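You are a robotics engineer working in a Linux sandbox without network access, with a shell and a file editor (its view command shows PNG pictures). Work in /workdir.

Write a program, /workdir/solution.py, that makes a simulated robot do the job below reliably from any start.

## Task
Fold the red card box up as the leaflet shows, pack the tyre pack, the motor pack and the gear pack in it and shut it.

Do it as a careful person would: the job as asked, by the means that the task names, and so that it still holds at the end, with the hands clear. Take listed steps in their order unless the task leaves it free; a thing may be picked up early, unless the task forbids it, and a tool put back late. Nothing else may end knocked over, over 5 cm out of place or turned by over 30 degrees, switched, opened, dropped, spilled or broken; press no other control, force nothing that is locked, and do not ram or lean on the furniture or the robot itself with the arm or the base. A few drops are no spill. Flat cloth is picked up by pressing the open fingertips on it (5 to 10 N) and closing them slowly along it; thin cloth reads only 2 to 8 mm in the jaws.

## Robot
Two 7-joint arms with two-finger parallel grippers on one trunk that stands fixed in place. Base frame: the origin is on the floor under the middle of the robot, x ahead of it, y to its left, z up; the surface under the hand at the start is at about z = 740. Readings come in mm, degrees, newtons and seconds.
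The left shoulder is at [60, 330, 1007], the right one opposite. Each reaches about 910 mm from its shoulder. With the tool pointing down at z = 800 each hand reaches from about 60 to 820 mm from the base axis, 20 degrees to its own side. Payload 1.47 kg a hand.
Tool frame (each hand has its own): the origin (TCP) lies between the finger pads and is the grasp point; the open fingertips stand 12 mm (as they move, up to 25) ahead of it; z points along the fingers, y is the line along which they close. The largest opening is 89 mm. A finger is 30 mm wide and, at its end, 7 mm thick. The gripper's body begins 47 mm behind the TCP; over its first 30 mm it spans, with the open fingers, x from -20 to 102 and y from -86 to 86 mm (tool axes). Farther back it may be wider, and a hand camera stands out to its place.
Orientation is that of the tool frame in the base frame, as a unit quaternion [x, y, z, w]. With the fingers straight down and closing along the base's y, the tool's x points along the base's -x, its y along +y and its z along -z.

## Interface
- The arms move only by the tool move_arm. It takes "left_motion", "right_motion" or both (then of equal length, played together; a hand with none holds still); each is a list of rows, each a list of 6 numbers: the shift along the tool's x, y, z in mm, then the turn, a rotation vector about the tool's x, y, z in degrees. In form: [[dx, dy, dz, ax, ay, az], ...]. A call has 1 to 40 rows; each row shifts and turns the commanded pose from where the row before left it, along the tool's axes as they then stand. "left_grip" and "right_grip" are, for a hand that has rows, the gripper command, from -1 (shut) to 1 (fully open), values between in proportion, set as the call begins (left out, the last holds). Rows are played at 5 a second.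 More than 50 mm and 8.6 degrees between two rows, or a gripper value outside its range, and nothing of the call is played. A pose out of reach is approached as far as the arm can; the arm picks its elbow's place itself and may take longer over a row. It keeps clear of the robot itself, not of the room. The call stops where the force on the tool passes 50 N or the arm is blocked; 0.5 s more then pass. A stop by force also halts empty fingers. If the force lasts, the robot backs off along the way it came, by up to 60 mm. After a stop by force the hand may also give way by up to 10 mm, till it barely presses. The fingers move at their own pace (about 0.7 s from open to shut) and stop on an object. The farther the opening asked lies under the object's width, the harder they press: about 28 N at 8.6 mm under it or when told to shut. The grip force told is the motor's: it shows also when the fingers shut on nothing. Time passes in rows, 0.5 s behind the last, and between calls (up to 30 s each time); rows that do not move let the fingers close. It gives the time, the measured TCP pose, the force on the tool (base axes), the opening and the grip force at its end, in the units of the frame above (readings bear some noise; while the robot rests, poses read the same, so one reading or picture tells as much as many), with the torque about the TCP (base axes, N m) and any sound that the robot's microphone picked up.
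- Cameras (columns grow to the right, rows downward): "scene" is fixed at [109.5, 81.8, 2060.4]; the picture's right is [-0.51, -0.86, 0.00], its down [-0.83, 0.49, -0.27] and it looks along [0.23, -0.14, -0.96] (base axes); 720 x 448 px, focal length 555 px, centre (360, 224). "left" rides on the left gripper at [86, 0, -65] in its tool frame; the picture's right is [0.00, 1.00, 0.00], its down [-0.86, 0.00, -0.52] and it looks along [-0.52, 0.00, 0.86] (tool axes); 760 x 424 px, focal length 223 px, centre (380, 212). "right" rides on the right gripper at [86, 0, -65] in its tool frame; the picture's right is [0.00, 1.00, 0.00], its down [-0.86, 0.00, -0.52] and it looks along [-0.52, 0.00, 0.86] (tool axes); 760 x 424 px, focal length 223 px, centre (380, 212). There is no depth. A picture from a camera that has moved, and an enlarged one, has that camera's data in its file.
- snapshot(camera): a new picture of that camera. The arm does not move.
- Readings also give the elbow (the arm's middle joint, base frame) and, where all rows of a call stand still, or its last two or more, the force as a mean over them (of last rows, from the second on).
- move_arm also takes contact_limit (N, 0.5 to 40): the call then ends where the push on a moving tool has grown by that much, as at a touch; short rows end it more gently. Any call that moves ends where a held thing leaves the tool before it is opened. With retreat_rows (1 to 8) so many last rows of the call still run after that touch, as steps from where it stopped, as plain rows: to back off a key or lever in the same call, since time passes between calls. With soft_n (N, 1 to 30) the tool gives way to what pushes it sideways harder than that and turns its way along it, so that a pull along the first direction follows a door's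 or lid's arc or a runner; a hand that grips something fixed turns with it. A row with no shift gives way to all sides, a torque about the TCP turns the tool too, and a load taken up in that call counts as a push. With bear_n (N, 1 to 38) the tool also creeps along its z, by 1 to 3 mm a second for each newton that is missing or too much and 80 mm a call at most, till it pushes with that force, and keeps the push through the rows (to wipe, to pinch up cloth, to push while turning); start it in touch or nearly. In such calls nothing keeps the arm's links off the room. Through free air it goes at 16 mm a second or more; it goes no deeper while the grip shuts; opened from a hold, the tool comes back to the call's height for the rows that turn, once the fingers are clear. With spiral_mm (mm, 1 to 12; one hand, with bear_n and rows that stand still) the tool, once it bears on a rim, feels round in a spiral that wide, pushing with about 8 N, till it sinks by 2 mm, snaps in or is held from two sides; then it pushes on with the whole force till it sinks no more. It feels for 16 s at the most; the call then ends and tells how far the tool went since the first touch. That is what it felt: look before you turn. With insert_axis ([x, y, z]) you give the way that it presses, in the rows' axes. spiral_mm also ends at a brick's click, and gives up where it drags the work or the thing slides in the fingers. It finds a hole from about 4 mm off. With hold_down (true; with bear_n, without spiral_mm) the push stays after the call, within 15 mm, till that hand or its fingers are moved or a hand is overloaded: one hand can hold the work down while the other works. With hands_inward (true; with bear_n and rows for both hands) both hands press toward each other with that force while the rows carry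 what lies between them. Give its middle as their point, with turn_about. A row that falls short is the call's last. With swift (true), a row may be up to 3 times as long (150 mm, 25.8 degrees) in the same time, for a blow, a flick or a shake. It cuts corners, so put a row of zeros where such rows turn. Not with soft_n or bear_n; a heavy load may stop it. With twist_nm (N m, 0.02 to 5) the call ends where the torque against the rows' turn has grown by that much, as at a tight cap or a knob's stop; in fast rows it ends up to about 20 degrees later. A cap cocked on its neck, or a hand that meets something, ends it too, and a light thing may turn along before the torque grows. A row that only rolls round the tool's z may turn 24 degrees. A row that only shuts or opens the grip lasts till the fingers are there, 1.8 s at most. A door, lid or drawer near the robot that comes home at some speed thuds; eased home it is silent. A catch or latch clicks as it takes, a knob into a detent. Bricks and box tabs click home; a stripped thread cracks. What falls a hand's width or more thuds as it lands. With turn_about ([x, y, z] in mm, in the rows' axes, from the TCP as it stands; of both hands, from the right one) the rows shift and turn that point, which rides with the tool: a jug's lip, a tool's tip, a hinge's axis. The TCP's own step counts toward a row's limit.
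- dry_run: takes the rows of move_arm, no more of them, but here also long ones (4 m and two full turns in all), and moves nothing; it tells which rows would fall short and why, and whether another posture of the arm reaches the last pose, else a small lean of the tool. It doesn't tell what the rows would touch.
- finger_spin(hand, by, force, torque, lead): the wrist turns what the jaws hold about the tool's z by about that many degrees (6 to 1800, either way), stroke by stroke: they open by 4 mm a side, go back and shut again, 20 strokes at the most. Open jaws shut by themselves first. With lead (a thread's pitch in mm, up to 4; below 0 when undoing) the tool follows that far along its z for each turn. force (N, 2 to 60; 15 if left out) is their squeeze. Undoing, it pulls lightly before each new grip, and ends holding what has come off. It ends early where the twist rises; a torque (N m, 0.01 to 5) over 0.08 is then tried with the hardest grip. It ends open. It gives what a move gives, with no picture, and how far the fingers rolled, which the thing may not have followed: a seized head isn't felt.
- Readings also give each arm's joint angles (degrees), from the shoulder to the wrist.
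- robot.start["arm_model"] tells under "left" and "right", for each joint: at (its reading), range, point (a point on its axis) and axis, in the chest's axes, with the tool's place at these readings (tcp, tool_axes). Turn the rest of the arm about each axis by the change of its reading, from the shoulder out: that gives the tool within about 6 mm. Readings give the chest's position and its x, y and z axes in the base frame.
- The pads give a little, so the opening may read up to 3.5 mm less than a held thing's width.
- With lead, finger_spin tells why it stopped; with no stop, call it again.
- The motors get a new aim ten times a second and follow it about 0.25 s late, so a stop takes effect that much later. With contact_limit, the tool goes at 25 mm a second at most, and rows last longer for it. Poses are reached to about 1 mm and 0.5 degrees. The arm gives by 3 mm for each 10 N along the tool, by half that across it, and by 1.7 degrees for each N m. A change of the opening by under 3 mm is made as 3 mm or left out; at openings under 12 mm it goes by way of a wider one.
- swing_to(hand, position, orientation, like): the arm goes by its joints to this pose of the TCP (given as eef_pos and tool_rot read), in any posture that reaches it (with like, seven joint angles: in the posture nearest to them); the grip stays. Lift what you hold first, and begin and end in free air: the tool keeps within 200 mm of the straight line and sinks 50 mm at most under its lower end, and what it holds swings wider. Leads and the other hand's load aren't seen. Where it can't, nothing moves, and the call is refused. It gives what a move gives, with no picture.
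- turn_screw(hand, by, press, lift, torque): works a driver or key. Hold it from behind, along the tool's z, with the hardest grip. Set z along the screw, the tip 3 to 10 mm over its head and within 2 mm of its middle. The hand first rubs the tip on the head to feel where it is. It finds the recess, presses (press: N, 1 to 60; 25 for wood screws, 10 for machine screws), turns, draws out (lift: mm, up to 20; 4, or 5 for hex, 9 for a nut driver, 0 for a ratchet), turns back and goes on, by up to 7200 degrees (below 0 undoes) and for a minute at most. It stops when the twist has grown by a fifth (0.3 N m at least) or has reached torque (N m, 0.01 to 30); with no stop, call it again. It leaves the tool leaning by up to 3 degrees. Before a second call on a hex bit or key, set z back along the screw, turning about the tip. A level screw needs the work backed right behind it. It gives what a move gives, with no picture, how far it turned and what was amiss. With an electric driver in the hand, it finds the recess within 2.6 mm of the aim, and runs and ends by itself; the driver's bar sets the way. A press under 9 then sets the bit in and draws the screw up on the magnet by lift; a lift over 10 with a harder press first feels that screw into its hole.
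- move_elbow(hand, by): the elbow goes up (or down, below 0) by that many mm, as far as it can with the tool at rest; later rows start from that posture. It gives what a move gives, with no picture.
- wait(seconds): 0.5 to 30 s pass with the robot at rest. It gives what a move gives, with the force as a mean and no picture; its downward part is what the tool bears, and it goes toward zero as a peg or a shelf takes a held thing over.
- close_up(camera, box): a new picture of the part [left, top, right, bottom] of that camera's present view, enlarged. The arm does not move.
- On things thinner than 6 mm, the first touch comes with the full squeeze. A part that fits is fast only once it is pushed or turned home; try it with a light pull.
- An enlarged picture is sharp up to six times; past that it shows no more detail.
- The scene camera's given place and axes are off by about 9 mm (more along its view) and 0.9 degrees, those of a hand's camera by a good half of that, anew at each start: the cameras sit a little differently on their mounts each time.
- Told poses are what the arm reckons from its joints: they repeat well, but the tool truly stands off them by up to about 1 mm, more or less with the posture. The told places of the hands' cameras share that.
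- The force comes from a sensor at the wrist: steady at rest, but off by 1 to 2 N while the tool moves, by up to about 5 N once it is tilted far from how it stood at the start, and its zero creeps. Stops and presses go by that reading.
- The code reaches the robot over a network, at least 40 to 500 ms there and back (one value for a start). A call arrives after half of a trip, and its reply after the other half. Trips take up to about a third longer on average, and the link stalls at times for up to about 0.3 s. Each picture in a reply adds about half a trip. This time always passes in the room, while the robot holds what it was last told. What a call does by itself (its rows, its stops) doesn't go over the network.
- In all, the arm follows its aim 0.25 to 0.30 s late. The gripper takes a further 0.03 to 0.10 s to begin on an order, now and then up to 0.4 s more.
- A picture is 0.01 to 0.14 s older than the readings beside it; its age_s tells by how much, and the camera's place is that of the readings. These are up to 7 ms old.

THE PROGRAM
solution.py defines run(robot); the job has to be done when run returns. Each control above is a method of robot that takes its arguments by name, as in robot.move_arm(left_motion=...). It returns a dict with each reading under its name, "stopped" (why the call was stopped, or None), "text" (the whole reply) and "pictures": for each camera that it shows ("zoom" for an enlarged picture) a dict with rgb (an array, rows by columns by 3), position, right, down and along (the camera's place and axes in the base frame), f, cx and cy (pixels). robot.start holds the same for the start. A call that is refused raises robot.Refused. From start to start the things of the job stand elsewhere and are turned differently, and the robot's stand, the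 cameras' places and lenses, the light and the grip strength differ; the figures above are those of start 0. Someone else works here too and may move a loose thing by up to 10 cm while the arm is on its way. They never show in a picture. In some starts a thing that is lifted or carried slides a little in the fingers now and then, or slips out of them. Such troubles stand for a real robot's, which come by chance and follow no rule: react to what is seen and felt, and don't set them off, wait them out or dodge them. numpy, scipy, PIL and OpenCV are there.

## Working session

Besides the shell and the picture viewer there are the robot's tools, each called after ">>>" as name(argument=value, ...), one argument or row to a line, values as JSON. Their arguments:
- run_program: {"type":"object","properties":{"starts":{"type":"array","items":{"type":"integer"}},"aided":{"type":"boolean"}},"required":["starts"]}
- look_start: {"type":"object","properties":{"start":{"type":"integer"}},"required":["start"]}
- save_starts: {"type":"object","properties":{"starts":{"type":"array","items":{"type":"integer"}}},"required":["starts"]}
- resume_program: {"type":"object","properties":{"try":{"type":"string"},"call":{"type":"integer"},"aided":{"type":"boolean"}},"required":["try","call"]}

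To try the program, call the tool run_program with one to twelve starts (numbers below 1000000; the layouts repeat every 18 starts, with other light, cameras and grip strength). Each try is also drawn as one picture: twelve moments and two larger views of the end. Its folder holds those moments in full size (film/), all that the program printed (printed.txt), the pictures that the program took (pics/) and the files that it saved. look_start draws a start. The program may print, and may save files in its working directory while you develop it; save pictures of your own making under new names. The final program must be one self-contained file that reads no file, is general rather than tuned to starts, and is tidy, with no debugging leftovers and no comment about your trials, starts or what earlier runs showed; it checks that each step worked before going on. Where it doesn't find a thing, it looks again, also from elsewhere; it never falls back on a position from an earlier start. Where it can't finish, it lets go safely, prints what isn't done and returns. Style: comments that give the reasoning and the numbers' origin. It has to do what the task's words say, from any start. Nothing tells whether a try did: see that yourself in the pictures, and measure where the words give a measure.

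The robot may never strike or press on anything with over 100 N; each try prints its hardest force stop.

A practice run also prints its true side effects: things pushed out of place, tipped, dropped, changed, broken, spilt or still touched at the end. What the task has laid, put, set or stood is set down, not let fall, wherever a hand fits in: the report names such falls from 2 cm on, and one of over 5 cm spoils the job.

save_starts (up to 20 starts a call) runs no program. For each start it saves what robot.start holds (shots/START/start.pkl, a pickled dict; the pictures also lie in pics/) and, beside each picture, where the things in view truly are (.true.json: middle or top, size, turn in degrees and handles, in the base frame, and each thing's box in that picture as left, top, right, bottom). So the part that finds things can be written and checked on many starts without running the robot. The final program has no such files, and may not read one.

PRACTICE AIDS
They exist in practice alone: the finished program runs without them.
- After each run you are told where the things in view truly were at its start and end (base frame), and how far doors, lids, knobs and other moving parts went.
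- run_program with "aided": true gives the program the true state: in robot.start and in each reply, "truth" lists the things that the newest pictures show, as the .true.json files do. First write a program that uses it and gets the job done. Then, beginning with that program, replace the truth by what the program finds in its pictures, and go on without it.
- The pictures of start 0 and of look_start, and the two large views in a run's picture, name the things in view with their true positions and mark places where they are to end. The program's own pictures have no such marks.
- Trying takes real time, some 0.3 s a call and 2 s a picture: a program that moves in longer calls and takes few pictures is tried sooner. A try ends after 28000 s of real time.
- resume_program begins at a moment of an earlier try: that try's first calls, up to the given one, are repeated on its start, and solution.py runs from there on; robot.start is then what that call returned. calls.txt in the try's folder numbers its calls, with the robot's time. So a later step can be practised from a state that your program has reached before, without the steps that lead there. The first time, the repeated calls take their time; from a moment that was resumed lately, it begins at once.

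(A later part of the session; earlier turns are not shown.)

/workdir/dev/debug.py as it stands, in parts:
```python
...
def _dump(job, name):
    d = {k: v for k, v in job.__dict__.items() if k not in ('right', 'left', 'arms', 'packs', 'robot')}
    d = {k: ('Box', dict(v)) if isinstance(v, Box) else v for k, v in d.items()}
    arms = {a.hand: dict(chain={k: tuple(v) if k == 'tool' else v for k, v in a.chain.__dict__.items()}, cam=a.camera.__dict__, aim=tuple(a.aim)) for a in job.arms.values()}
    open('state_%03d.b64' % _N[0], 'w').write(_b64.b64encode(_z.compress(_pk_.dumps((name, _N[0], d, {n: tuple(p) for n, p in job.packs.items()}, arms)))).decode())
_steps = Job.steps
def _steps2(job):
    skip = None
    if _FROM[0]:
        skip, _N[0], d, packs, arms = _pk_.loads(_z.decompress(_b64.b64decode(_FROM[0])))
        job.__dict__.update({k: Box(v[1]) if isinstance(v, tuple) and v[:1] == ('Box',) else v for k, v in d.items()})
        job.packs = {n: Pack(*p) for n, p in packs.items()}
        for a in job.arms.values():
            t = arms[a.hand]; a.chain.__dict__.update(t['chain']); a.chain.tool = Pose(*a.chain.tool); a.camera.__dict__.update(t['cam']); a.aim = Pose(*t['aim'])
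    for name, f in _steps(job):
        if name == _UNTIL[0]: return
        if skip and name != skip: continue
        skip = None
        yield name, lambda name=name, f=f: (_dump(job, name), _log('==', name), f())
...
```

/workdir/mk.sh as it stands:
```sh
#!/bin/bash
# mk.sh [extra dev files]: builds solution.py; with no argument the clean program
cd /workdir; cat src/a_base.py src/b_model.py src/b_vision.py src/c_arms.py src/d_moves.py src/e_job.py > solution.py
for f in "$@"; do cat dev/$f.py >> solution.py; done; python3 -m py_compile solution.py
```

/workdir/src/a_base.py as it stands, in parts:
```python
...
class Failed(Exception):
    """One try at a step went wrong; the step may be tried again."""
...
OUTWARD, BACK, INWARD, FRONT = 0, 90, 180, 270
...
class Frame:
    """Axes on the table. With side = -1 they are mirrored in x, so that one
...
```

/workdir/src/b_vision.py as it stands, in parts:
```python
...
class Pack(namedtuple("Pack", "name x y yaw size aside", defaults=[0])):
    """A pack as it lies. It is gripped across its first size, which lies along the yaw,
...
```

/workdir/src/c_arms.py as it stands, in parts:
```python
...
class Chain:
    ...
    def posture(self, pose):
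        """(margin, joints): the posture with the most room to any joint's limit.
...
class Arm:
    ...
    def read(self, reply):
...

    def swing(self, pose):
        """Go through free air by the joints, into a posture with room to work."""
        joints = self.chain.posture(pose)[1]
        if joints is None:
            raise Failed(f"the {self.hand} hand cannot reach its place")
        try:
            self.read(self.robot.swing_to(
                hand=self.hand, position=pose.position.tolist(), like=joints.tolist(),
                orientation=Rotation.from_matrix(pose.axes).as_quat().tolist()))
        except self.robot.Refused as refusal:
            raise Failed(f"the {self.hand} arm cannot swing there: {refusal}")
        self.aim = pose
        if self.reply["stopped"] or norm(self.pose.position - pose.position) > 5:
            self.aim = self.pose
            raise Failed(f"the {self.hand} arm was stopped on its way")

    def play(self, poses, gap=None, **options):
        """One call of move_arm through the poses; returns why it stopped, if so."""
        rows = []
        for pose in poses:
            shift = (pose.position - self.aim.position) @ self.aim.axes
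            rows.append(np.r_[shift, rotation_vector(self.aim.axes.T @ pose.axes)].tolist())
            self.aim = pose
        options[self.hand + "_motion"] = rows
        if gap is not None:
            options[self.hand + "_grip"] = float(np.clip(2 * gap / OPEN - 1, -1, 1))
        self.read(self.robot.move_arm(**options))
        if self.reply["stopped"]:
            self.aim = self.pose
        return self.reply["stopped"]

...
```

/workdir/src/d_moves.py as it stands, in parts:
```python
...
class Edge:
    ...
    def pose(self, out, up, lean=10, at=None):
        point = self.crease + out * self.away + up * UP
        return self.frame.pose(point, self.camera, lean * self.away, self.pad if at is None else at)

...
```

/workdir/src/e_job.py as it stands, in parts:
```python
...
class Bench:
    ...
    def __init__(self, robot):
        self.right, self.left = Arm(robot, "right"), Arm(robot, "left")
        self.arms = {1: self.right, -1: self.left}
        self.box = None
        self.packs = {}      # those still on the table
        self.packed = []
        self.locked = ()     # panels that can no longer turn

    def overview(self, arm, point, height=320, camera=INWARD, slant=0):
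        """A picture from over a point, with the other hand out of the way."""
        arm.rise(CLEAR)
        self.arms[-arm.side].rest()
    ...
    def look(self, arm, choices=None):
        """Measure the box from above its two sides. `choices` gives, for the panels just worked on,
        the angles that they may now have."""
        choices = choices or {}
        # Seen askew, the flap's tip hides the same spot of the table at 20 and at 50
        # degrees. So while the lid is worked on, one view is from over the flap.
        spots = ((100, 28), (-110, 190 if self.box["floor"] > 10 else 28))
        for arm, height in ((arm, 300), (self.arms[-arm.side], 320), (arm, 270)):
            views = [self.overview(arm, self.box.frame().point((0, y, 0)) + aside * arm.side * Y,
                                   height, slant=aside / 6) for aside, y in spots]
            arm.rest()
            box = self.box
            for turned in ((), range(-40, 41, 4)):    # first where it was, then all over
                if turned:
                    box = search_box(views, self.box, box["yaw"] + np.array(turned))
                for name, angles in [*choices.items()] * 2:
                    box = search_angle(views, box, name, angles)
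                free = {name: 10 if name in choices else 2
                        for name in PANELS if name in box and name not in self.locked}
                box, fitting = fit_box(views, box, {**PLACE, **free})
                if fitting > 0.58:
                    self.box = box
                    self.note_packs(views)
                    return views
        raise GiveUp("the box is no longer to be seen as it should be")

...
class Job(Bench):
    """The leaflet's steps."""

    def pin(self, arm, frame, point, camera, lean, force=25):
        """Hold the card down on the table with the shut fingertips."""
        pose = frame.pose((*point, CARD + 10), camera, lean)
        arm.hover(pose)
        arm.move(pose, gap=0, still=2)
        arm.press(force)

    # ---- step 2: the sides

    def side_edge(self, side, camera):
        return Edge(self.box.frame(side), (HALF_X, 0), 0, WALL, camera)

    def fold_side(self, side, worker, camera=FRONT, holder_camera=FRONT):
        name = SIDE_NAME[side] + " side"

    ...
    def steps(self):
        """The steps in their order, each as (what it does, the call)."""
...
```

```bash
cd /workdir; sed -n 371,740p src/e_job.py; cat rs.sh sum.sh; ls dev
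```

```text
                self.take_wall(arm, side, lean, camera)
                arm.move([wall_grip(state, side, lean, camera) for state in states[1:count]],
                         step=15, angle=5, holding=True)
                self.box = states[count - 1]

            self.attempt("sliding the box", arm, act, {}, lambda: True)
        raise GiveUp("the box could not be brought in front of the robot")

    def make_room(self, spot):
        """Bring the box back to its spot if it has strayed, and the packs away from it."""
        if not self.box.is_near(spot, 25, 8):
            self.slide_to(spot)
        self.clear_away(self.work_area(self.box))

    def take_wall(self, arm, side, lean, camera=FRONT):
        self.arms[-arm.side].rest()
        arm.hover(wall_grip(self.box, side, lean, camera).drawn_back(45))
        self.recheck(arm)
        pinch_card(arm, wall_grip(self.box, side, lean, camera), 30)

    # ---- steps 3 and 6: the ears

    def fold_ear(self, side, end):
        """Take the ear between the pads and twist it round its crease."""
        worker, holder = self.arms[side], self.arms[-side]
        name = f"{SIDE_NAME[side]} {'front' if end < 0 else 'back'} ear"
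        # An ear that got away half-way lies red on red. The open jaws cover 27 degrees
        # to either side, so further tries feel for it.
        held, starts = [], cycle((self.box[name], 25, 60))

        def grip(angle):
            return ear_grip(self.box.frame(side), end, self.box[SIDE_NAME[side] + " side"], angle)

        def act():
            self.make_room(self.spot)
            start = next(starts)
            worker.hover(grip(start))
            self.pin(holder, self.box.frame(-side), (30, 20 if end < 0 else -15),
                     BACK if end < 0 else FRONT, (15, -25 * end))
            self.recheck(worker)
            pinch_card(worker, grip(start), 36)
            worker.move([grip(angle) for angle in np.linspace(start, 145, 22)[1:]], holding=True)
            worker.wait(SET_TIME)
            worker.move([grip(angle) for angle in np.linspace(145, 85, 9)[1:]])
            # Seen from above, a folded ear is red on red; the jaws tell that it came along.
            if worker.gap > 1.5:
                held.append(name)
                self.box[name] = 86

        self.attempt(f"folding the {name}", worker, act, {}, lambda: held, tries=6)

    # ---- steps 4 and 5: the front wall

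    def start_front(self):
        """Tip the box onto its front crease: 45 degrees leave the front panels standing
        off the table by about 18, enough for a finger to go under them."""
        def act():
            self.make_room(self.spot)
            self.take_wall(self.right, 1, 20)
            poses = [wall_grip(self.box.changed({"floor": -angle}), 1, 20, lift=min(2, angle / 10))
                     for angle in range(0, 46, 5)]
            self.right.move(poses[1:], holding=True)
            self.right.wait(3)
            self.right.move(poses[-2::-1], holding=True)

        self.attempt("starting the front wall", self.right, act, {"front": range(0, 41, 5)},
                     lambda: self.box["front"] > 11)

    def fold_front(self):
        locked, sprung_back = {"front": 89, "top": 80, "inner": 99}, {"front": 52, "top": 55, "inner": 27}

        def act():
            self.make_room(self.spot)
            self.right.hover(front_pose(self.box.frame(), -150, 90, 70, -1, 30))
            self.pin(self.left, self.box.frame(-1), (30, 20), BACK, (15, 25))
            self.recheck(self.right)
            if self.box["front"] < 40:
                raise_front(self.right, self.box.frame())
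            self.box.update(sprung_back)
            roll_front(self.right, self.box.frame())
            self.box.update(locked)

        choices = {"top": (80, 55, 30, 0), "inner": (99, 60, 27, 0), "front": range(89, 0, -10)}
        self.attempt("locking the front wall", self.right, act, choices,
                     lambda: self.right.clicks >= TABS and self.box["front"] > 80)
        self.box.update(locked)
        self.locked = tuple(locked)

    # ---- step 7: the back wall

    # The box either lies on its lid, its floor tilted, or stands with the lid raised.
    TIPPED = {"floor": range(0, 61, 5), "back": range(0, 61, 10)}

    def fold_back(self):
        """Stand the box on its back crease, which bends it against the table. It sinks
        back to about 43 degrees and stays so, the lid flat and free to work on."""
        def act():
            self.make_room(self.spot if self.box["floor"] < 10 else self.lid_spot)
            self.clear_away(self.work_area(self.lid_spot))
            self.take_wall(self.right, 1, -35)
            start = self.box["floor"]
            rising = [self.box.toward(self.lid_spot, min(1, (a - start) / 40), a)
                      for a in np.linspace(start, 88, 18)[1:]]
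            sinking = [self.box.toward(self.lid_spot, 1, a) for a in (80, 72, 64, 56, 48)]
            self.right.move([wall_grip(state, 1, -35, lift=1) for state in rising], step=15, angle=6, holding=True)
            self.right.wait(SET_TIME)
            self.right.move([wall_grip(state, 1, -35, lift=1) for state in sinking], holding=True)
            self.box = sinking[-1].changed({"back": 0})

        self.attempt("folding the back wall", self.right, act, self.TIPPED, lambda: self.box["floor"] > 30)

    def lay_on_lid(self):
        """See to it that the box still lies on its lid, with room around it."""
        if self.box["floor"] < 25:
            self.fold_back()
        self.make_room(self.lid_spot)

    def stand_up(self):
        def act():
            self.clear_away(self.work_area(self.last_spot) | self.work_area(self.box))
            self.take_wall(self.right, 1, -30)
            start = self.box["floor"]
            states = [self.box.toward(self.last_spot, part, start * (1 - part))
                      for part in np.linspace(0, 1, 9)[1:]]
            self.right.move([wall_grip(state, 1, -30, lift=min(1, state["floor"])) for state in states],
                            step=15, holding=True)
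            self.box = states[-1].changed({"back": max(start, self.box["back"])})

        self.attempt("standing the box on its floor", self.right, act, self.TIPPED, lambda: self.box["floor"] < 5)
        self.box["floor"] = 0
        self.locked += ("floor",)

    # ---- step 8: the flap and the wings

    @staticmethod
    def flap_edge(box):
        return Edge(box.frame(), (20, FLAP_Y), 90, 32.5, INWARD)

    def fold_flap(self):
        """The flap is only stood up, and springs back to about 50 degrees: its spring
        against the front wall is what will keep the lid shut. It comes before the
        wings, over which the holding hand has to lie."""
        def act():
            self.lay_on_lid()
            self.right.hover(self.flap_edge(self.box).start())
            self.pin(self.left, self.box.frame(-1), (0, 135), FRONT, (42, -10), 35)
            self.recheck(self.right)
            lift_edge(self.right, self.flap_edge(self.box))

        self.attempt("folding the flap", self.right, act,
                     {"flap": range(0, 91, 10), **self.TIPPED}, lambda: self.box["flap"] > 35)

    def fold_wing(self, side):
        """To a little over square, so that the wing passes inside the side wall."""
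        name, worker = SIDE_NAME[side] + " wing", self.arms[side]

        def edge():
            return Edge(self.box.frame(side), (WING_X, 171), 0, 32.5, BACK)

        def act():
            self.lay_on_lid()
            worker.hover(edge().start())
            self.pin(self.arms[-side], self.box.frame(-side), (30, 165), BACK, (25, 0), 35)
            self.recheck(worker)
            if self.box[name] < 42:
                lift_edge(worker, edge())
            overbend(worker, edge(), 165, 10)

        self.attempt(f"folding the {name}", worker, act,
                     {name: range(0, 121, 10), **self.TIPPED}, lambda: self.box[name] > 88)

    # ---- packing

    # Side by side with their lengths from front to back: 11 mm or more between them,
    # and room left for the wings (14 mm) and the flap (25 mm).
    SLOTS = {"tyre": 42, "motor": -6, "gear": -48}

    def slot(self, name):
        """The pack as it is to lie in the box."""
        x, y, _ = self.box.frame().point((self.SLOTS[name], 2, 0))
        return Pack(name, x, y, self.box["yaw"] + 90, PACK_SIZES[name])

    def is_packed(self, view, name):
        """Whether most of the red floor is hidden at the pack's place in the box."""
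        top = self.slot(name).corners()[[1, 3, 7, 5]] + CARD * UP
        return view.card[fill(view.shape, [view.project(top)]) > 0].mean() < 0.4

    def put_in(self, name):
        """One try at carrying a pack to its place in the box."""
        if not self.box.is_near(self.last_spot, 25, 8):
            self.slide_to(self.last_spot)
        pack, goal, frame = self.packs[name], self.slot(name), self.box.frame()
        choice = self.choose_hand(pack, goal.like(pack))
        if not choice or pack.is_too_tall() or self.ends_are_blocked(pack):
            self.set_aside(name, pack.footprint())
            raise Failed("it had to be laid out first")
        across, along, _ = frame.local(vec(pack.x, pack.y, TABLE))
        # In from the side, far enough out for the hand's camera to pass the raised lid.
        via = frame.point([(np.sign(across) * x, 2, 0) for x in (np.clip(abs(across), 200, 215), 145)])
        beside = abs(across) < 150 and abs(along) < HALF_Y
        self.carry(*choice, pack, goal, () if beside else via[:, :2], CARD)

    def pack(self, name):
        for _ in range(8):
            try:
                self.put_in(name)
            except Failed as reason:
                print(f"packing the {name} pack: {reason}")
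            self.let_go(self.right)
            views = self.look(min(self.arms.values(), key=lambda arm: abs(arm.aim.position[1])))
            if all(self.is_packed(view, name) for view in views) and not self.packs[name].is_too_tall():
                del self.packs[name]
                self.packed.append(self.slot(name))
                return
        raise GiveUp(f"the {name} pack could not be put in")

    # ---- step 9: the lid

    @staticmethod
    def behind_lid(box, back, lid):
        """The left hand's pose against the lid's outside. While the lid still leans
        back, only its far edge can be reached from above."""
        state = Box(back=back, lid=lid)
        if back + lid <= 90:
            point = state.outside("lid", 35, FLAP_Y + 1) - 20 * UP
        else:
            point = state.outside("lid", 35, LID_Y + 85)
        lean = np.interp(back + lid, (100, 148), (0, 25))
        return box.frame(-1).pose(point, BACK, (0, lean), fingertip() - 15 * X)

    def bring_lid_over(self):
        """The left hand pushes the back wall up and the lid over from behind, while the
        right one keeps the box down by its front wall."""
        back, lid, backward = self.box["back"], self.box["lid"], self.box.frame().axes[:, 1]
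        start = self.behind_lid(self.box, back, lid).moved(20 * backward)
        self.left.hover(start)
        wall = self.box.frame().pose((30, -63, 56), BACK, (0, -24))
        self.right.hover(wall)
        self.recheck(self.right)
        if back + lid > 145:    # over already
            return
        self.right.move(wall, gap=0, still=2)
        self.right.press(12)
        self.left.move(start, gap=0)
        states = [(angle, lid) for angle in np.linspace(back, 85, 8)]
        states += [(90, angle) for angle in (10, 25, 40, 50, 58) if angle > lid]
        self.left.move([self.behind_lid(self.box, *state) for state in states], step=12, still=2)
        self.right.rise(75)
        self.right.move(self.right.aim.moved(50 * UP - 40 * backward))

    def tuck_flap(self):
        """The right hand's front finger bends the flap in behind the front wall while
        its rear finger brings the lid down; the left hand stands behind the box."""
        frame, gap, arm = self.box.frame(), 24, self.right

        def on_flap(lid, flap):
            point = Box(back=90, lid=lid, flap=flap).outside("flap", 25, FLAP_Y + 18)
            return frame.pose(point, INWARD, (0, -43), fingertip(gap, -1))

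        def on_lid(lid, lean):
            point = Box(back=90, lid=lid).outside("lid", 25, LID_Y + 98)
            return frame.pose(point, INWARD, (0, -lean), fingertip(gap, 1))

        def fence(y, z):
            return self.box.frame(-1).pose((-25, y, z), BACK, at=fingertip(70) - 15 * X)

        def goes_freely(pose):
            """The springs lift the hand by up to 2.5 N; more is the flap's edge on the wall."""
            arm.move(pose.moved(give), step=6, angle=4, still=2)
            return arm.force[2] - zero[2] < 4

        arm.swing(on_flap(58, 51).moved(50 * UP))
        arm.move(on_flap(58, 51).moved(20 * UP), gap=gap, still=2)
        zero, give = arm.force, np.zeros(3)
        arm.move(on_flap(59, 51), step=10)
        self.left.move([self.left.aim.moved(frame.axes @ vec(0, 30, 80)), fence(95, 110), fence(85, 38)], gap=70)
        self.left.move(fence(62, 38), step=5)
        for lid, flap in ((62, 60), (64, 74), (66, 87), (68, 98)):
            goes_freely(on_flap(lid, flap))
            give += 0.7 * (on_flap(lid, flap).position - arm.pose.position)    # the arm yields to 4 or 5 N
        # The flap's edge passes the wall's top with the lid at 73 degrees, if it is bent by
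        # 96 or more. It is bent no farther than need be, since that weakens its spring.
        for flap in (107, 113, 119):
            goes_freely(on_flap(69, flap))
            if all(goes_freely(on_flap(lid, flap - less)) for lid, less in ((72, 0), (75, 0), (77, 3))):
                break
        else:
            raise Failed("the flap does not go in behind the front wall")
        give[:] = 0
        if not all(goes_freely(on_lid(*state)) for state in ((78, 33), (80, 23))):
            raise Failed("the lid does not go down")
        self.left.move([fence(85, 38), fence(100, 150)])
        self.left.rest()
        arm.move([on_lid(lid, lean) for lid, lean in ((83, 13), (86, 3), (89, 0), (92, 0))],
                 step=4, angle=4, still=2)
        arm.wait(SET_TIME)

    def shut_lid(self):
        def act():
            if self.box["lid"] < 50:    # farther over, it covers the walls by which the box is moved
                self.make_room(self.last_spot)
            self.bring_lid_over()
            self.tuck_flap()
            self.box.update(back=88, lid=90, flap=90)

        choices = {"back": range(88, 30, -8), "lid": range(90, -1, -10)}
        self.attempt("shutting the lid", self.right, act, choices,
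                     lambda: self.box["back"] + self.box["lid"] > 173)

    # ---- all of it

    def steps(self):
        """The steps in their order, each as (what it does, the call)."""
        yield "find the blank and the packs", self.prepare
        yield "fold the sides", self.fold_sides
        for side, word in SIDE_NAME.items():
            yield f"fold the {word} front ear", lambda side=side: self.fold_ear(side, -1)
        yield "start the front wall", self.start_front
        yield "lock the front wall", self.fold_front
        for side, word in SIDE_NAME.items():
            yield f"fold the {word} back ear", lambda side=side: self.fold_ear(side, 1)
        yield "fold the back wall", self.fold_back
        yield "fold the flap", self.fold_flap
        for side, word in SIDE_NAME.items():
            yield f"fold the {word} wing", lambda side=side: self.fold_wing(side)
        yield "stand the box up", self.stand_up
        for name in PACK_SIZES:
            yield f"put the {name} pack in", lambda name=name: self.pack(name)
        yield "shut the lid", self.shut_lid

    def prepare(self):
        self.survey()
        # Nearer than 356 mm, the wrist that rolls the front wall meets the robot's body.
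        self.spot = self.choose_spot(356, -125, 268, lambda box: True)
        self.last_spot = self.choose_spot(
            356, -100, 268, lambda box: self.left.margin(self.behind_lid(box, 35, 0).moved(vec(30, 0, 90))) > 10)
        self.lid_spot = self.choose_spot(
            310, -50, 320, lambda box: self.right.margin(self.flap_edge(box).pose(60, CLEAR)) > 15)
        self.reserved = (self.work_area(self.spot) | self.work_area(self.lid_spot)
                         | self.work_area(self.last_spot) | self.sliding_way(self.spot)[1])
        self.clear_away(self.reserved)

    def fold_sides(self):
        side = self.fold_first_side()
        self.slide_to(self.spot)
        self.fold_side(-side, self.arms[-side])


def run(robot):
    job = Job(robot)
    steps = list(job.steps())
    try:
        while steps:
            steps[0][1]()
            steps.pop(0)
    except (GiveUp, Failed, robot.Refused) as reason:
        print(f"Stopped: {reason}. Not done: {', '.join(name for name, _ in steps)}.")
    for arm in job.arms.values():
        try:
            job.let_go(arm)
            arm.rest()
        except (Failed, robot.Refused) as reason:
            print(f"The {arm.hand} hand could not be parked: {reason}")
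#!/bin/bash
# rs.sh run call [until]: debug build that resumes from a saved state
cd /workdir; ./mk.sh debug $4; echo "_FROM[0]='$(cat runs/$1/state_$(printf %03d $2).b64)'" >> solution.py
[ -n "$3" ] && echo "_UNTIL[0]='$3'" >> solution.py; true
#!/bin/bash
# sum.sh NNN: what went wrong in each try of a batch
cd /workdir; for r in $(ls -d runs/$1_* | sort -t t -k3 -n); do echo "${r#runs/}: $(grep -a '!!\|poor\|stop \|heard\|end t\|Error' $r/log.txt | grep -v 'heard click, click$\|row [1-6] .*left the tool' | sed -E 's/ +/ /g; s/stopped in row//; s/; the commanded.*//' | cut -c1-${2:-110} | tr '\n' '|')"; done
am5.py
debug.py
e1.py
e10.py
e2.py
e3.py
e4.py
e5.py
e6.py
e7.py
e8.py
e9.py
kin.py
lib0.py
lib1.py
off.py
ov.py
s1.py
sab1.py
sab2.py
sab3.py
steps.py
t1.py
t10.py
t11.py
t12.py
t13.py
t14.py
t15.py
t2.py
t3.py
t4.py
t5.py
t6.py
t7.py
t8.py
t9.py
tuck.py
```

```bash
cd /workdir; python3 - <<'E'
s=open('dev/debug.py').read()
s=s.replace("""    d = {k: ('Box', dict(v)) if isinstance(v, Box) else v for k, v in d.items()}
""","""    d = {k: ('Box', dict(v)) if isinstance(v, Box) else v for k, v in d.items()}
    d['packed'] = [tuple(p) for p in job.packed]
""")
s=s.replace("""        job.packs = {n: Pack(*p) for n, p in packs.items()}
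""","""        job.packs = {n: Pack(*p) for n, p in packs.items()}; job.packed = [Pack(*p) for p in job.packed]
""")
open('dev/debug.py','w').write(s)
E
cat dev/sab3.py; ./rs.sh 046_start11 389 "shut the lid" sab3; ls start0/pics
```

```text
_DROP = {'tyre': 92, 'motor': -84, 'gear': -91}
_c0 = Bench.carry
def _c1(s, arm, camera, pack, goal, via=(), floor=0):
    if pack.name in _DROP and floor:
        x = _DROP.pop(pack.name); pack = s.take(arm, camera, pack); yaw = goal.like(pack).yaw
        arm.move(s.pack_grip(pack, camera, 48))
        for p in [*via, s.box.frame().point((x, 2, 0))[:2]]:
            arm.move(s.pack_grip(pack._replace(x=p[0], y=p[1], yaw=yaw), camera, 48))
        arm.grip(pack.size[0] + 6); arm.rise(CLEAR); s.packs[pack.name] = goal._replace(x=p[0], y=p[1])
        raise Failed('sabotage drop')
    return _c0(s, arm, camera, pack, goal, via, floor)
Bench.carry = _c1
000_left.json
000_left.png
000_right.json
000_right.png
000_scene.json
000_scene.png
```

>>> resume_program(
  try="046_start11",
  call=389,
  aided=true,
)

```text
start 11: the program ran to its end; ended at 1019 s after 136 calls; force stops 0; side effects: none; picture: runs/054_start11/film.png
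truly, at the start (base frame, mm): red card box middle [460.0, 82.0, 741.0], turned -90.0 degrees; tyre pack middle [387.0, -100.0, 751.0], turned 141.0 degrees; red card box inside top [462.0, 82.0, 743.0], turned -90.0 degrees; motor pack middle [476.0, 269.0, 752.0], turned -117.0 degrees; gear pack middle [412.0, 325.0, 750.0], turned 105.0 degrees; red card box right front ear middle [376.0, -24.0, 741.0], turned to -0.0 degrees (shut 90.0, open 0.0); red card box right side middle [460.0, -25.0, 741.0], turned to 0.0 degrees (shut 90.0, open 0.0); red card box left front ear middle [377.0, 190.0, 741.0], turned to -0.0 degrees (shut 90.0, open 0.0); red card box left side middle [461.0, 189.0, 741.0], turned to 0.0 degrees (shut 90.0, open 0.0); red card box front wall middle [378.0, 83.0, 741.0], turned to -0.0 degrees (shut 90.0, open 0.0); red card box wall top middle [354.0, 83.0, 741.0], turned to -0.0 degrees (shut 90.0, open 0.0); red card box inner wall middle [331.0, 83.0, 741.0], turned to 0.0 degrees (shut 90.0, open 0.0); red card box right back ear middle [541.0, -25.0, 741.0], turned to 0.0 degrees (shut 90.0, open 0.0); red card box left back ear middle [542.0, 189.0, 741.0], turned to 0.0 degrees (shut 90.0, open 0.0); red card box back wall middle [543.0, 82.0, 741.0], turned to -0.0 degrees (shut 90.0, open 0.0); red card box right lid wing middle [622.0, -16.0, 741.0], turned to 0.0 degrees (shut 90.0, open 0.0)
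truly, at the end (base frame, mm): red card box middle [393.0, -1.0, 741.0], turned -90.0 degrees; tyre pack middle [396.0, -40.0, 754.0], turned -179.0 degrees; red card box inside top [395.0, -1.0, 743.0], turned -90.0 degrees; motor pack middle [394.0, 4.0, 758.0], turned 180.0 degrees; gear pack middle [394.0, 47.0, 757.0], turned -180.0 degrees; scrap tray middle [520.0, 450.0, 751.0], turned -93.0 degrees; red card box right side middle [393.0, -87.0, 762.0], turned to 90.6 degrees (shut 90.0, open 0.0); red card box left side middle [393.0, 86.0, 762.0], turned to 88.5 degrees (shut 90.0, open 0.0); red card box right lid wing middle [523.0, -81.0, 817.0], turned to 97.2 degrees (shut 90.0, open 0.0); red card box left lid wing middle [523.0, 79.0, 817.0], turned to 96.2 degrees (shut 90.0, open 0.0); red card box right back ear middle [453.0, -64.0, 762.0], turned to 86.2 degrees (shut 90.0, open 0.0); red card box left back ear middle [453.0, 63.0, 762.0], turned to 85.6 degrees (shut 90.0, open 0.0); red card box wall top middle [335.0, -1.0, 783.0], turned to 81.8 degrees (shut 90.0, open 0.0)
truly, parts that move: red card box right front ear turns from 90 (shut) to 0 (open) degrees: -0 at the start, -0 to -0 on the way, -0 at the end; red card box right side turns from 90 (shut) to 0 (open) degrees: 0 at the start, 0 to 90.6 on the way, 90.6 at the end; red card box left front ear turns from 90 (shut) to 0 (open) degrees: -0 at the start, -0 to 89.5 on the way, 89.5 at the end; red card box left side turns from 90 (shut) to 0 (open) degrees: 0 at the start, 0 to 88.5 on the way, 88.5 at the end; red card box front wall turns from 90 (shut) to 0 (open) degrees: -0 at the start, -0 to 89.3 on the way, 89.3 at the end; red card box wall top turns from 90 (shut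) to 0 (open) degrees: -0 at the start, -0 to 81.8 on the way, 81.8 at the end; red card box inner wall turns from 90 (shut) to 0 (open) degrees: 0 at the start, 0 to 97.1 on the way, 97.1 at the end; red card box right back ear turns from 90 (shut) to 0 (open) degrees: 0 at the start, 0 to 86.2 on the way, 86.2 at the end
packing the tyre pack: sabotage drop
packing the tyre pack: it had to be laid out first
packing the motor pack: sabotage drop
packing the gear pack: sabotage drop
```

```bash
cd /workdir; grep -a -l "cannot swing\|stopped on its way\|cannot reach" runs/*/log.txt runs/*/printed.txt 2>/dev/null; grep -a -h "cannot swing\|stopped on its way\|cannot reach" runs/*/log.txt | cut -c1-250; tail -40 runs/054_start11/log.txt | cut -c1-200
```

```text
runs/040_start5/log.txt
runs/044_start12/log.txt
runs/045_start33/log.txt
runs/040_start5/printed.txt
runs/044_start12/printed.txt
runs/045_start33/printed.txt
[68] !! folding the left side: the left arm cannot swing there: it found no way there; nothing moved
[417] !! packing the motor pack: the right arm cannot swing there: it found no way there; nothing moved
[423] !! packing the motor pack: the right arm cannot swing there: it found no way there; nothing moved
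[429] !! packing the motor pack: the right arm cannot swing there: it found no way there; nothing moved
[435] !! packing the motor pack: the right arm cannot swing there: it found no way there; nothing moved
[493] !! shutting the lid: the left hand cannot reach its place
[389] == put the tyre pack in
[395]   took tyre right gap 55.4 [ 388.5 -209.7  177.8] err [-0.5 -0.7 -0.2]
[401] !! packing the tyre pack: sabotage drop
[407]   look q0.79 392 0 270 err [-0.8  0.   0.1] floo=0 fron=89 top=80 inne=99 back=39 flap=49 Rsi=93 Rfrea=84 Rbaea=84 Rwi=97 Lsi=88 Lfrea=80 Lbaea=84 Lwi=96
[413]   took tyre right gap 55.0 [ 394.1 -100.4   -0.1] err [ 0.1  2.6 -0.1]
[420]   put tyre [ 396. -208.    0.] true ([396.0, -200.0, 751.0], 180.0, 0)
[420] !! packing the tyre pack: it had to be laid out first
[426]   look q0.76 392 -0 270 err [-0.7 -0.2  0.1] floo=0 fron=89 top=80 inne=99 back=39 flap=49 Rsi=92 Rfrea=84 Rbaea=84 Rwi=97 Lsi=88 Lfrea=80 Lbaea=84 Lwi=96
[432]   took tyre right gap 55.4 [ 396.1 -201.8  178.3] err [ 0.1 -1.8 -0.7]
[443]   put tyre [394.4 -42.2 360.1] true ([395.0, -40.0, 754.0], -180.0, 0)
[449]   look q0.81 392 -1 270 err [-0.9 -0.5  0.2] floo=0 fron=89 top=80 inne=99 back=39 flap=49 Rsi=93 Rfrea=84 Rbaea=84 Rwi=97 Lsi=87 Lfrea=80 Lbaea=83(86) Lwi=96
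[449] == put the motor pack in
[455]   took motor left gap 49.9 [475.3 269.8  63.4] err [-0.7  0.8 -0.6]
[461] !! packing the motor pack: sabotage drop
[467]   look q0.68 392 1 270 err [-0.8  0.9 -0.3] floo=0 fron=89 top=80 inne=99 back=39 flap=47 Rsi=91 Rfrea=84 Rbaea=84 Rwi=97 Lsi=89 Lfrea=79 Lbaea=83(86) Lwi=96
[475]   took motor left gap 49.9 [393.5  74.3 179.7] err [ 0.5  2.3 -0.3]
[482]   put motor [394.2   6.9 359.7] true ([394.0, 5.0, 758.0], 180.0, 90)
[488]   look q0.70 392 -1 270 err [-1.1  0.5  0. ] floo=0 fron=89 top=80 inne=99 back=39 flap=47 Rsi=92 Rfrea=84 Rbaea=84 Rwi=97 Lsi=87 Lfrea=79(90) Lbaea=83(86) Lwi=95
[488] == put the gear pack in
[494]   took gear left gap 48.0 [409.2 324.5 105.8] err [-2.8 -0.5 -0.2]
[500] !! packing the gear pack: sabotage drop
[506]   look q0.74 392 -1 270 err [-1.1  0.4  0.1] floo=0 fron=89 top=80 inne=99 back=39 flap=46(49) Rsi=92 Rfrea=84 Rbaea=84 Rwi=97 Lsi=87 Lfrea=80(90) Lbaea=82(86) Lwi=95
[512]   took gear left gap 48.0 [393.6  99.3 180.9] err [ 0.6  0.3 -0.1]
[519]   put gear [393.9  47.4 360.1] true ([394.0, 47.0, 757.0], -180.0, 90)
[525]   look q0.73 393 -1 270 err [-0.5  0.1  0.2] floo=0 fron=89 top=80 inne=99 back=39 flap=47 Rsi=92 Rfrea=84 Rbaea=84 Rwi=96 Lsi=87 Lfrea=79(90) Lbaea=82(86) Lwi=95
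[525] end t=1019 FINAL inne=97 fron=89 lid=-0 back=40 flap=49
```

View /workdir/start0/pics/000_scene.png

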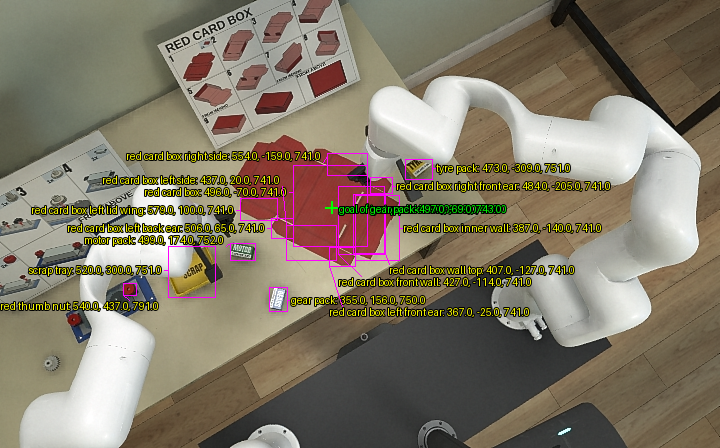

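```bash
cd /workdir; grep -a -B8 -A6 "cannot swing" runs/040_start5/log.txt | cut -c1-170; grep -a -B6 -A3 -m1 "cannot swing" runs/044_start12/log.txt | cut -c1-170; sed -n '62,72p' runs/040_start5/calls.txt | cut -c1-300; sed -n '412,420p' runs/044_start12/calls.txt | cut -c1-300;  grep -a '^41[0-9] ' runs/044_start12/trace.txt; grep -a '^6[2-9] ' runs/040_start5/trace.txt
```

```text
[25] * folding the right side
[30]   press left [-0.9  1.  29.2] z 25.4
[31]   recheck q0.88 422 102 269 err [ 0.  -0.3 -0.5]
[53]   look q0.82 421 104 270 err [-0.6  0.7 -0.4] Rsi=89 Rfrea=-20 Rbaea=-21
[53] * sliding the box
[55]   recheck q0.90 421 104 270 err [-0.8  1.3 -0.3]
[67]   look q0.80 417 -1 270 err [-0.2  0.4 -0.1] Rsi=88 Rfrea=-20 Rbaea=-22
[67] * folding the left side
[68] !! folding the left side: the left arm cannot swing there: it found no way there; nothing moved
[74]   look q0.76 417 -0 270 err [-0.2  1.  -0.3] Rsi=92(89) Rfrea=-14(-21) Rbaea=-22 Lsi=-1 Lfrea=0 Lbaea=-1
[79]   press right [-1.2  1.4 30.9] z 26.3
[80]   recheck q0.77 417 -2 270 err [-0.1 -1.1 -0. ]
[85]     stop stopped in row 13 (left hand): the force on the tool passed its limit at 50 N (the reading
[85] !! folding the left side: the left hand was stopped: stopped in row 13 (left hand): the force on the tool passed its limit at 50 N (the readings are from after the s
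[94]   look q0.89 419 -7 270 err [-0.2  1.6 -1. ] Rsi=95(89) Rfrea=-5(-21) Rbaea=-22 Lsi=46(43) Lfrea=3 Lbaea=-2
[393]   look q0.81 380 -0 270 err [-0.2 -1.4  0.1] floo=0 fron=89 top=80 inne=99 back=42 flap=47 Rsi=92 Rfrea=84(90) Rbaea=87 Rwi=95 Lsi=88 Lfrea=80(90) Lbaea=84 Lwi=97
[393] == put the tyre pack in
[399]   took tyre left gap 54.8 [ 301.2 -213.2    0.6] err [ 0.2 -0.2 -0.4]
[410]   put tyre [381.9 -42.4 360.1] true ([382.0, -42.0, 754.0], -180.0, 0)
[416]   look q0.79 381 -1 270 err [ 0.6 -1.9  0.4] floo=0 fron=89 top=80 inne=99 back=42 flap=47 Rsi=93(90) Rfrea=84(90) Rbaea=87 Rwi=95 Lsi=87 Lfrea=81(90) Lbaea=84 Lwi=
[416] == put the motor pack in
[417] !! packing the motor pack: the right arm cannot swing there: it found no way there; nothing moved
[422]   look q0.78 380 -0 270 err [ 0.  -1.4  0.2] floo=0 fron=89 top=80 inne=99 back=42 flap=48 Rsi=92 Rfrea=84(90) Rbaea=87 Rwi=94 Lsi=87 Lfrea=80(90) Lbaea=83(86) Lwi=
[423] !! packing the motor pack: the right arm cannot swing there: it found no way there; nothing moved
[428]   look q0.73 380 -0 270 err [ 0.2 -1.1 -0. ] floo=0 fron=89 top=80 inne=99 back=42 flap=47 Rsi=92 Rfrea=84(90) Rbaea=87 Rwi=94 Lsi=87 Lfrea=80(90) Lbaea=83(86) Lwi=
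62 147.6 s move_arm
63 150.1 s swing_to
64 152.6 s move_arm
65 153.1 s snapshot
66 155.7 s swing_to
67 156.2 s snapshot
68 160.0 s swing_to
69 161.8 s swing_to
70 164.2 s move_arm
71 164.6 s snapshot
72 167.3 s swing_to
412 854.0 s move_arm
413 854.1 s snapshot
414 856.2 s swing_to
415 856.2 s snapshot
416 858.0 s swing_to
417 860.3 s swing_to
418 860.4 s snapshot
419 862.5 s swing_to
420 862.6 s snapshot
410 move_ l L[381.7 -41.9 190.3] F[0.1 -0.9 -0.5] g62.0
411 swing l L[408.5 -13.1 236.4] F[0.1 -1. -1. ] g62.0
412 move_ l L[408. -13.9 236.4] F[-0.1 -0.8 -0.8] g88.8
414 swing l L[407.4 144.4 197.8] F[0.2 -0.9 -0.5] g88.8
416 swing l L[339.5 380.3 285.4] F[0.3 -0.9 -0.7] g88.8
418 swing r R[408.1 13.7 236.1] F[-1.2 -0.7 0.8] g88.8
62 move_ r R[423.7 -87.2 190.1] F[0.4 -0.1 -0.6] g24.8
63 swing r R[444.1 -174.7 213.1] F[0.3 0.1 -0.3] g24.8
64 move_ r R[444. -174.5 213.1] F[0.1 0. -0.2] g88.8
66 swing r R[444. 35.2 214. ] F[0.2 0. 0. ] g88.8
69 swing r R[340.9 -379.4 284.1] F[0.3 -0.2 -0.1] g88.8
```

```bash
cd /workdir; grep -a -A12 "^\[435\] !!" runs/044_start12/log.txt | cut -c1-170; grep -a "survey\|put \|spot" runs/044_start12/log.txt | cut -c1-170; ls runs/044_start12/*.b64 | tr '\n' ' '; grep -a '^43[0-9] \|^44[0-9] ' runs/044_start12/trace.txt
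```

```text
[435] !! packing the motor pack: the right arm cannot swing there: it found no way there; nothing moved
[440]   look q0.79 380 -0 270 err [-0.2 -1.3  0.1] floo=0 fron=89 top=80 inne=99 back=42 flap=47 Rsi=91 Rfrea=83(90) Rbaea=87 Rwi=94 Lsi=88 Lfrea=80(90) Lbaea=82(86) Lwi=
[440] !! Stopped: the motor pack could not be put in. Not done: put the motor pack in, put the gear pack in, shut the lid.
[440] end t=887
[14] survey 456 73 133 err [ 1.1 -0.7 -0.1] [('tyre', 393, -198), ('motor', 335, 267), ('gear', 373, 338)]
[14] spot {'x': 380, 'y': 0, 'yaw': -90}
[14] spot {'x': 328, 'y': 0, 'yaw': -90}
[28]   put tyre [ 300. -216.    0.] true ([300.0, -213.0, 751.0], -180.0, 0)
[393] == put the tyre pack in
[410]   put tyre [381.9 -42.4 360.1] true ([382.0, -42.0, 754.0], -180.0, 0)
[416] == put the motor pack in
[440] !! Stopped: the motor pack could not be put in. Not done: put the motor pack in, put the gear pack in, shut the lid.
runs/044_start12/state_000.b64 runs/044_start12/state_028.b64 runs/044_start12/state_115.b64 runs/044_start12/state_139.b64 runs/044_start12/state_163.b64 runs/044_start12/state_180.b64 runs/044_start12/state_215.b64 runs/044_start12/state_239.b64 runs/044_start12/state_263.b64 runs/044_start12/state_280.b64 runs/044_start12/state_310.b64 runs/044_start12/state_344.b64 runs/044_start12/state_378.b64 runs/044_start12/state_393.b64 runs/044_start12/state_416.b64 430 swing r R[408.4 13. 236.3] F[-0.5 -0.9 0.9] g88.8
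432 swing r R[408.2 -144.4 198.1] F[-0.6 -0.8 0.6] g88.8
434 swing r R[339.9 -379.8 284.9] F[-0.4 -0.8 0.4] g88.8
436 swing r R[408.4 11.7 235.8] F[-0.9 -0.6 0.4] g88.8
438 swing r R[407.9 -144.4 197.6] F[-0.5 -0.8 0.7] g88.8
440 swing r R[340.3 -379.8 285.1] F[-0.6 -0.9 0.2] g88.8
```

```bash
cd /workdir; python3 - <<'E'
import re
p='src/c_arms.py'; s=open(p).read()
old=s[s.index("    def swing(self, pose):"):s.index("    def play(self")]
new='''    def swing(self, pose, detour=True):
        """Go through free air by the joints, into a posture with room to work."""
        joints = self.chain.posture(pose)[1]
        if joints is None:
            raise Failed(f"the {self.hand} hand cannot reach its place")
        try:
            self.read(self.robot.swing_to(
                hand=self.hand, position=pose.position.tolist(), like=joints.tolist(),
                orientation=Rotation.from_matrix(pose.axes).as_quat().tolist()))
        except self.robot.Refused as refusal:
            if not detour:
                raise Failed(f"the {self.hand} arm cannot swing there: {refusal}")
            # The robot seeks a way only near the straight line, so start it from elsewhere.
            self.swing(Frame(470, 0, -90, self.side).pose((220, 0, 260), INWARD), False)
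            self.swing(pose, False)
        self.aim = pose
        if self.reply["stopped"] or norm(self.pose.position - pose.position) > 5:
            self.aim = self.pose
            raise Failed(f"the {self.hand} arm was stopped on its way")

'''
s=s.replace(old,new); open(p,'w').write(s)
p='src/e_job.py'; s=open(p).read()
s=s.replace('''        self.box = None
        self.packs = {}      # those still on the table
        self.packed = []
        self.locked = ()     # panels that can no longer turn
''','''        self.box = None
        self.locked = ()        # panels that can no longer turn
        self.packs = {}         # those still on the table
        self.packed = []
        self.top = None         # the cells of the table's top,
        self.bare = None        # those with nothing on them but the job's things,
        self.reserved = None    # and those that the box will need
''')
s=s.replace('''    """The leaflet's steps."""

''','''    """The leaflet's steps."""

    def __init__(self, robot):
        super().__init__(robot)
        # Where the box lies while its walls are folded, while it is tipped onto its
        # lid, and for packing and shutting.
        self.spot = self.lid_spot = self.last_spot = None

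''')
s=s.replace("if fitting > 0.58:","if fitting > 0.55:    # 0.6 to 0.9 is usual; the fingers and gloss hide the rest")
open(p,'w').write(s)
E
ls pics | head -50; awk 'length>110{print FILENAME": "FNR": "length}' src/*.py
```

```text
a.png
all.png
b.png
m0.png
m1.png
src/e_job.py: 221: 111
src/e_job.py: 244: 111
src/e_job.py: 282: 111
src/e_job.py: 484: 115
src/e_job.py: 508: 114
src/e_job.py: 655: 113
src/e_job.py: 715: 113
```

```bash
cd /workdir; ./mk.sh debug
```

```text
(no output)
```

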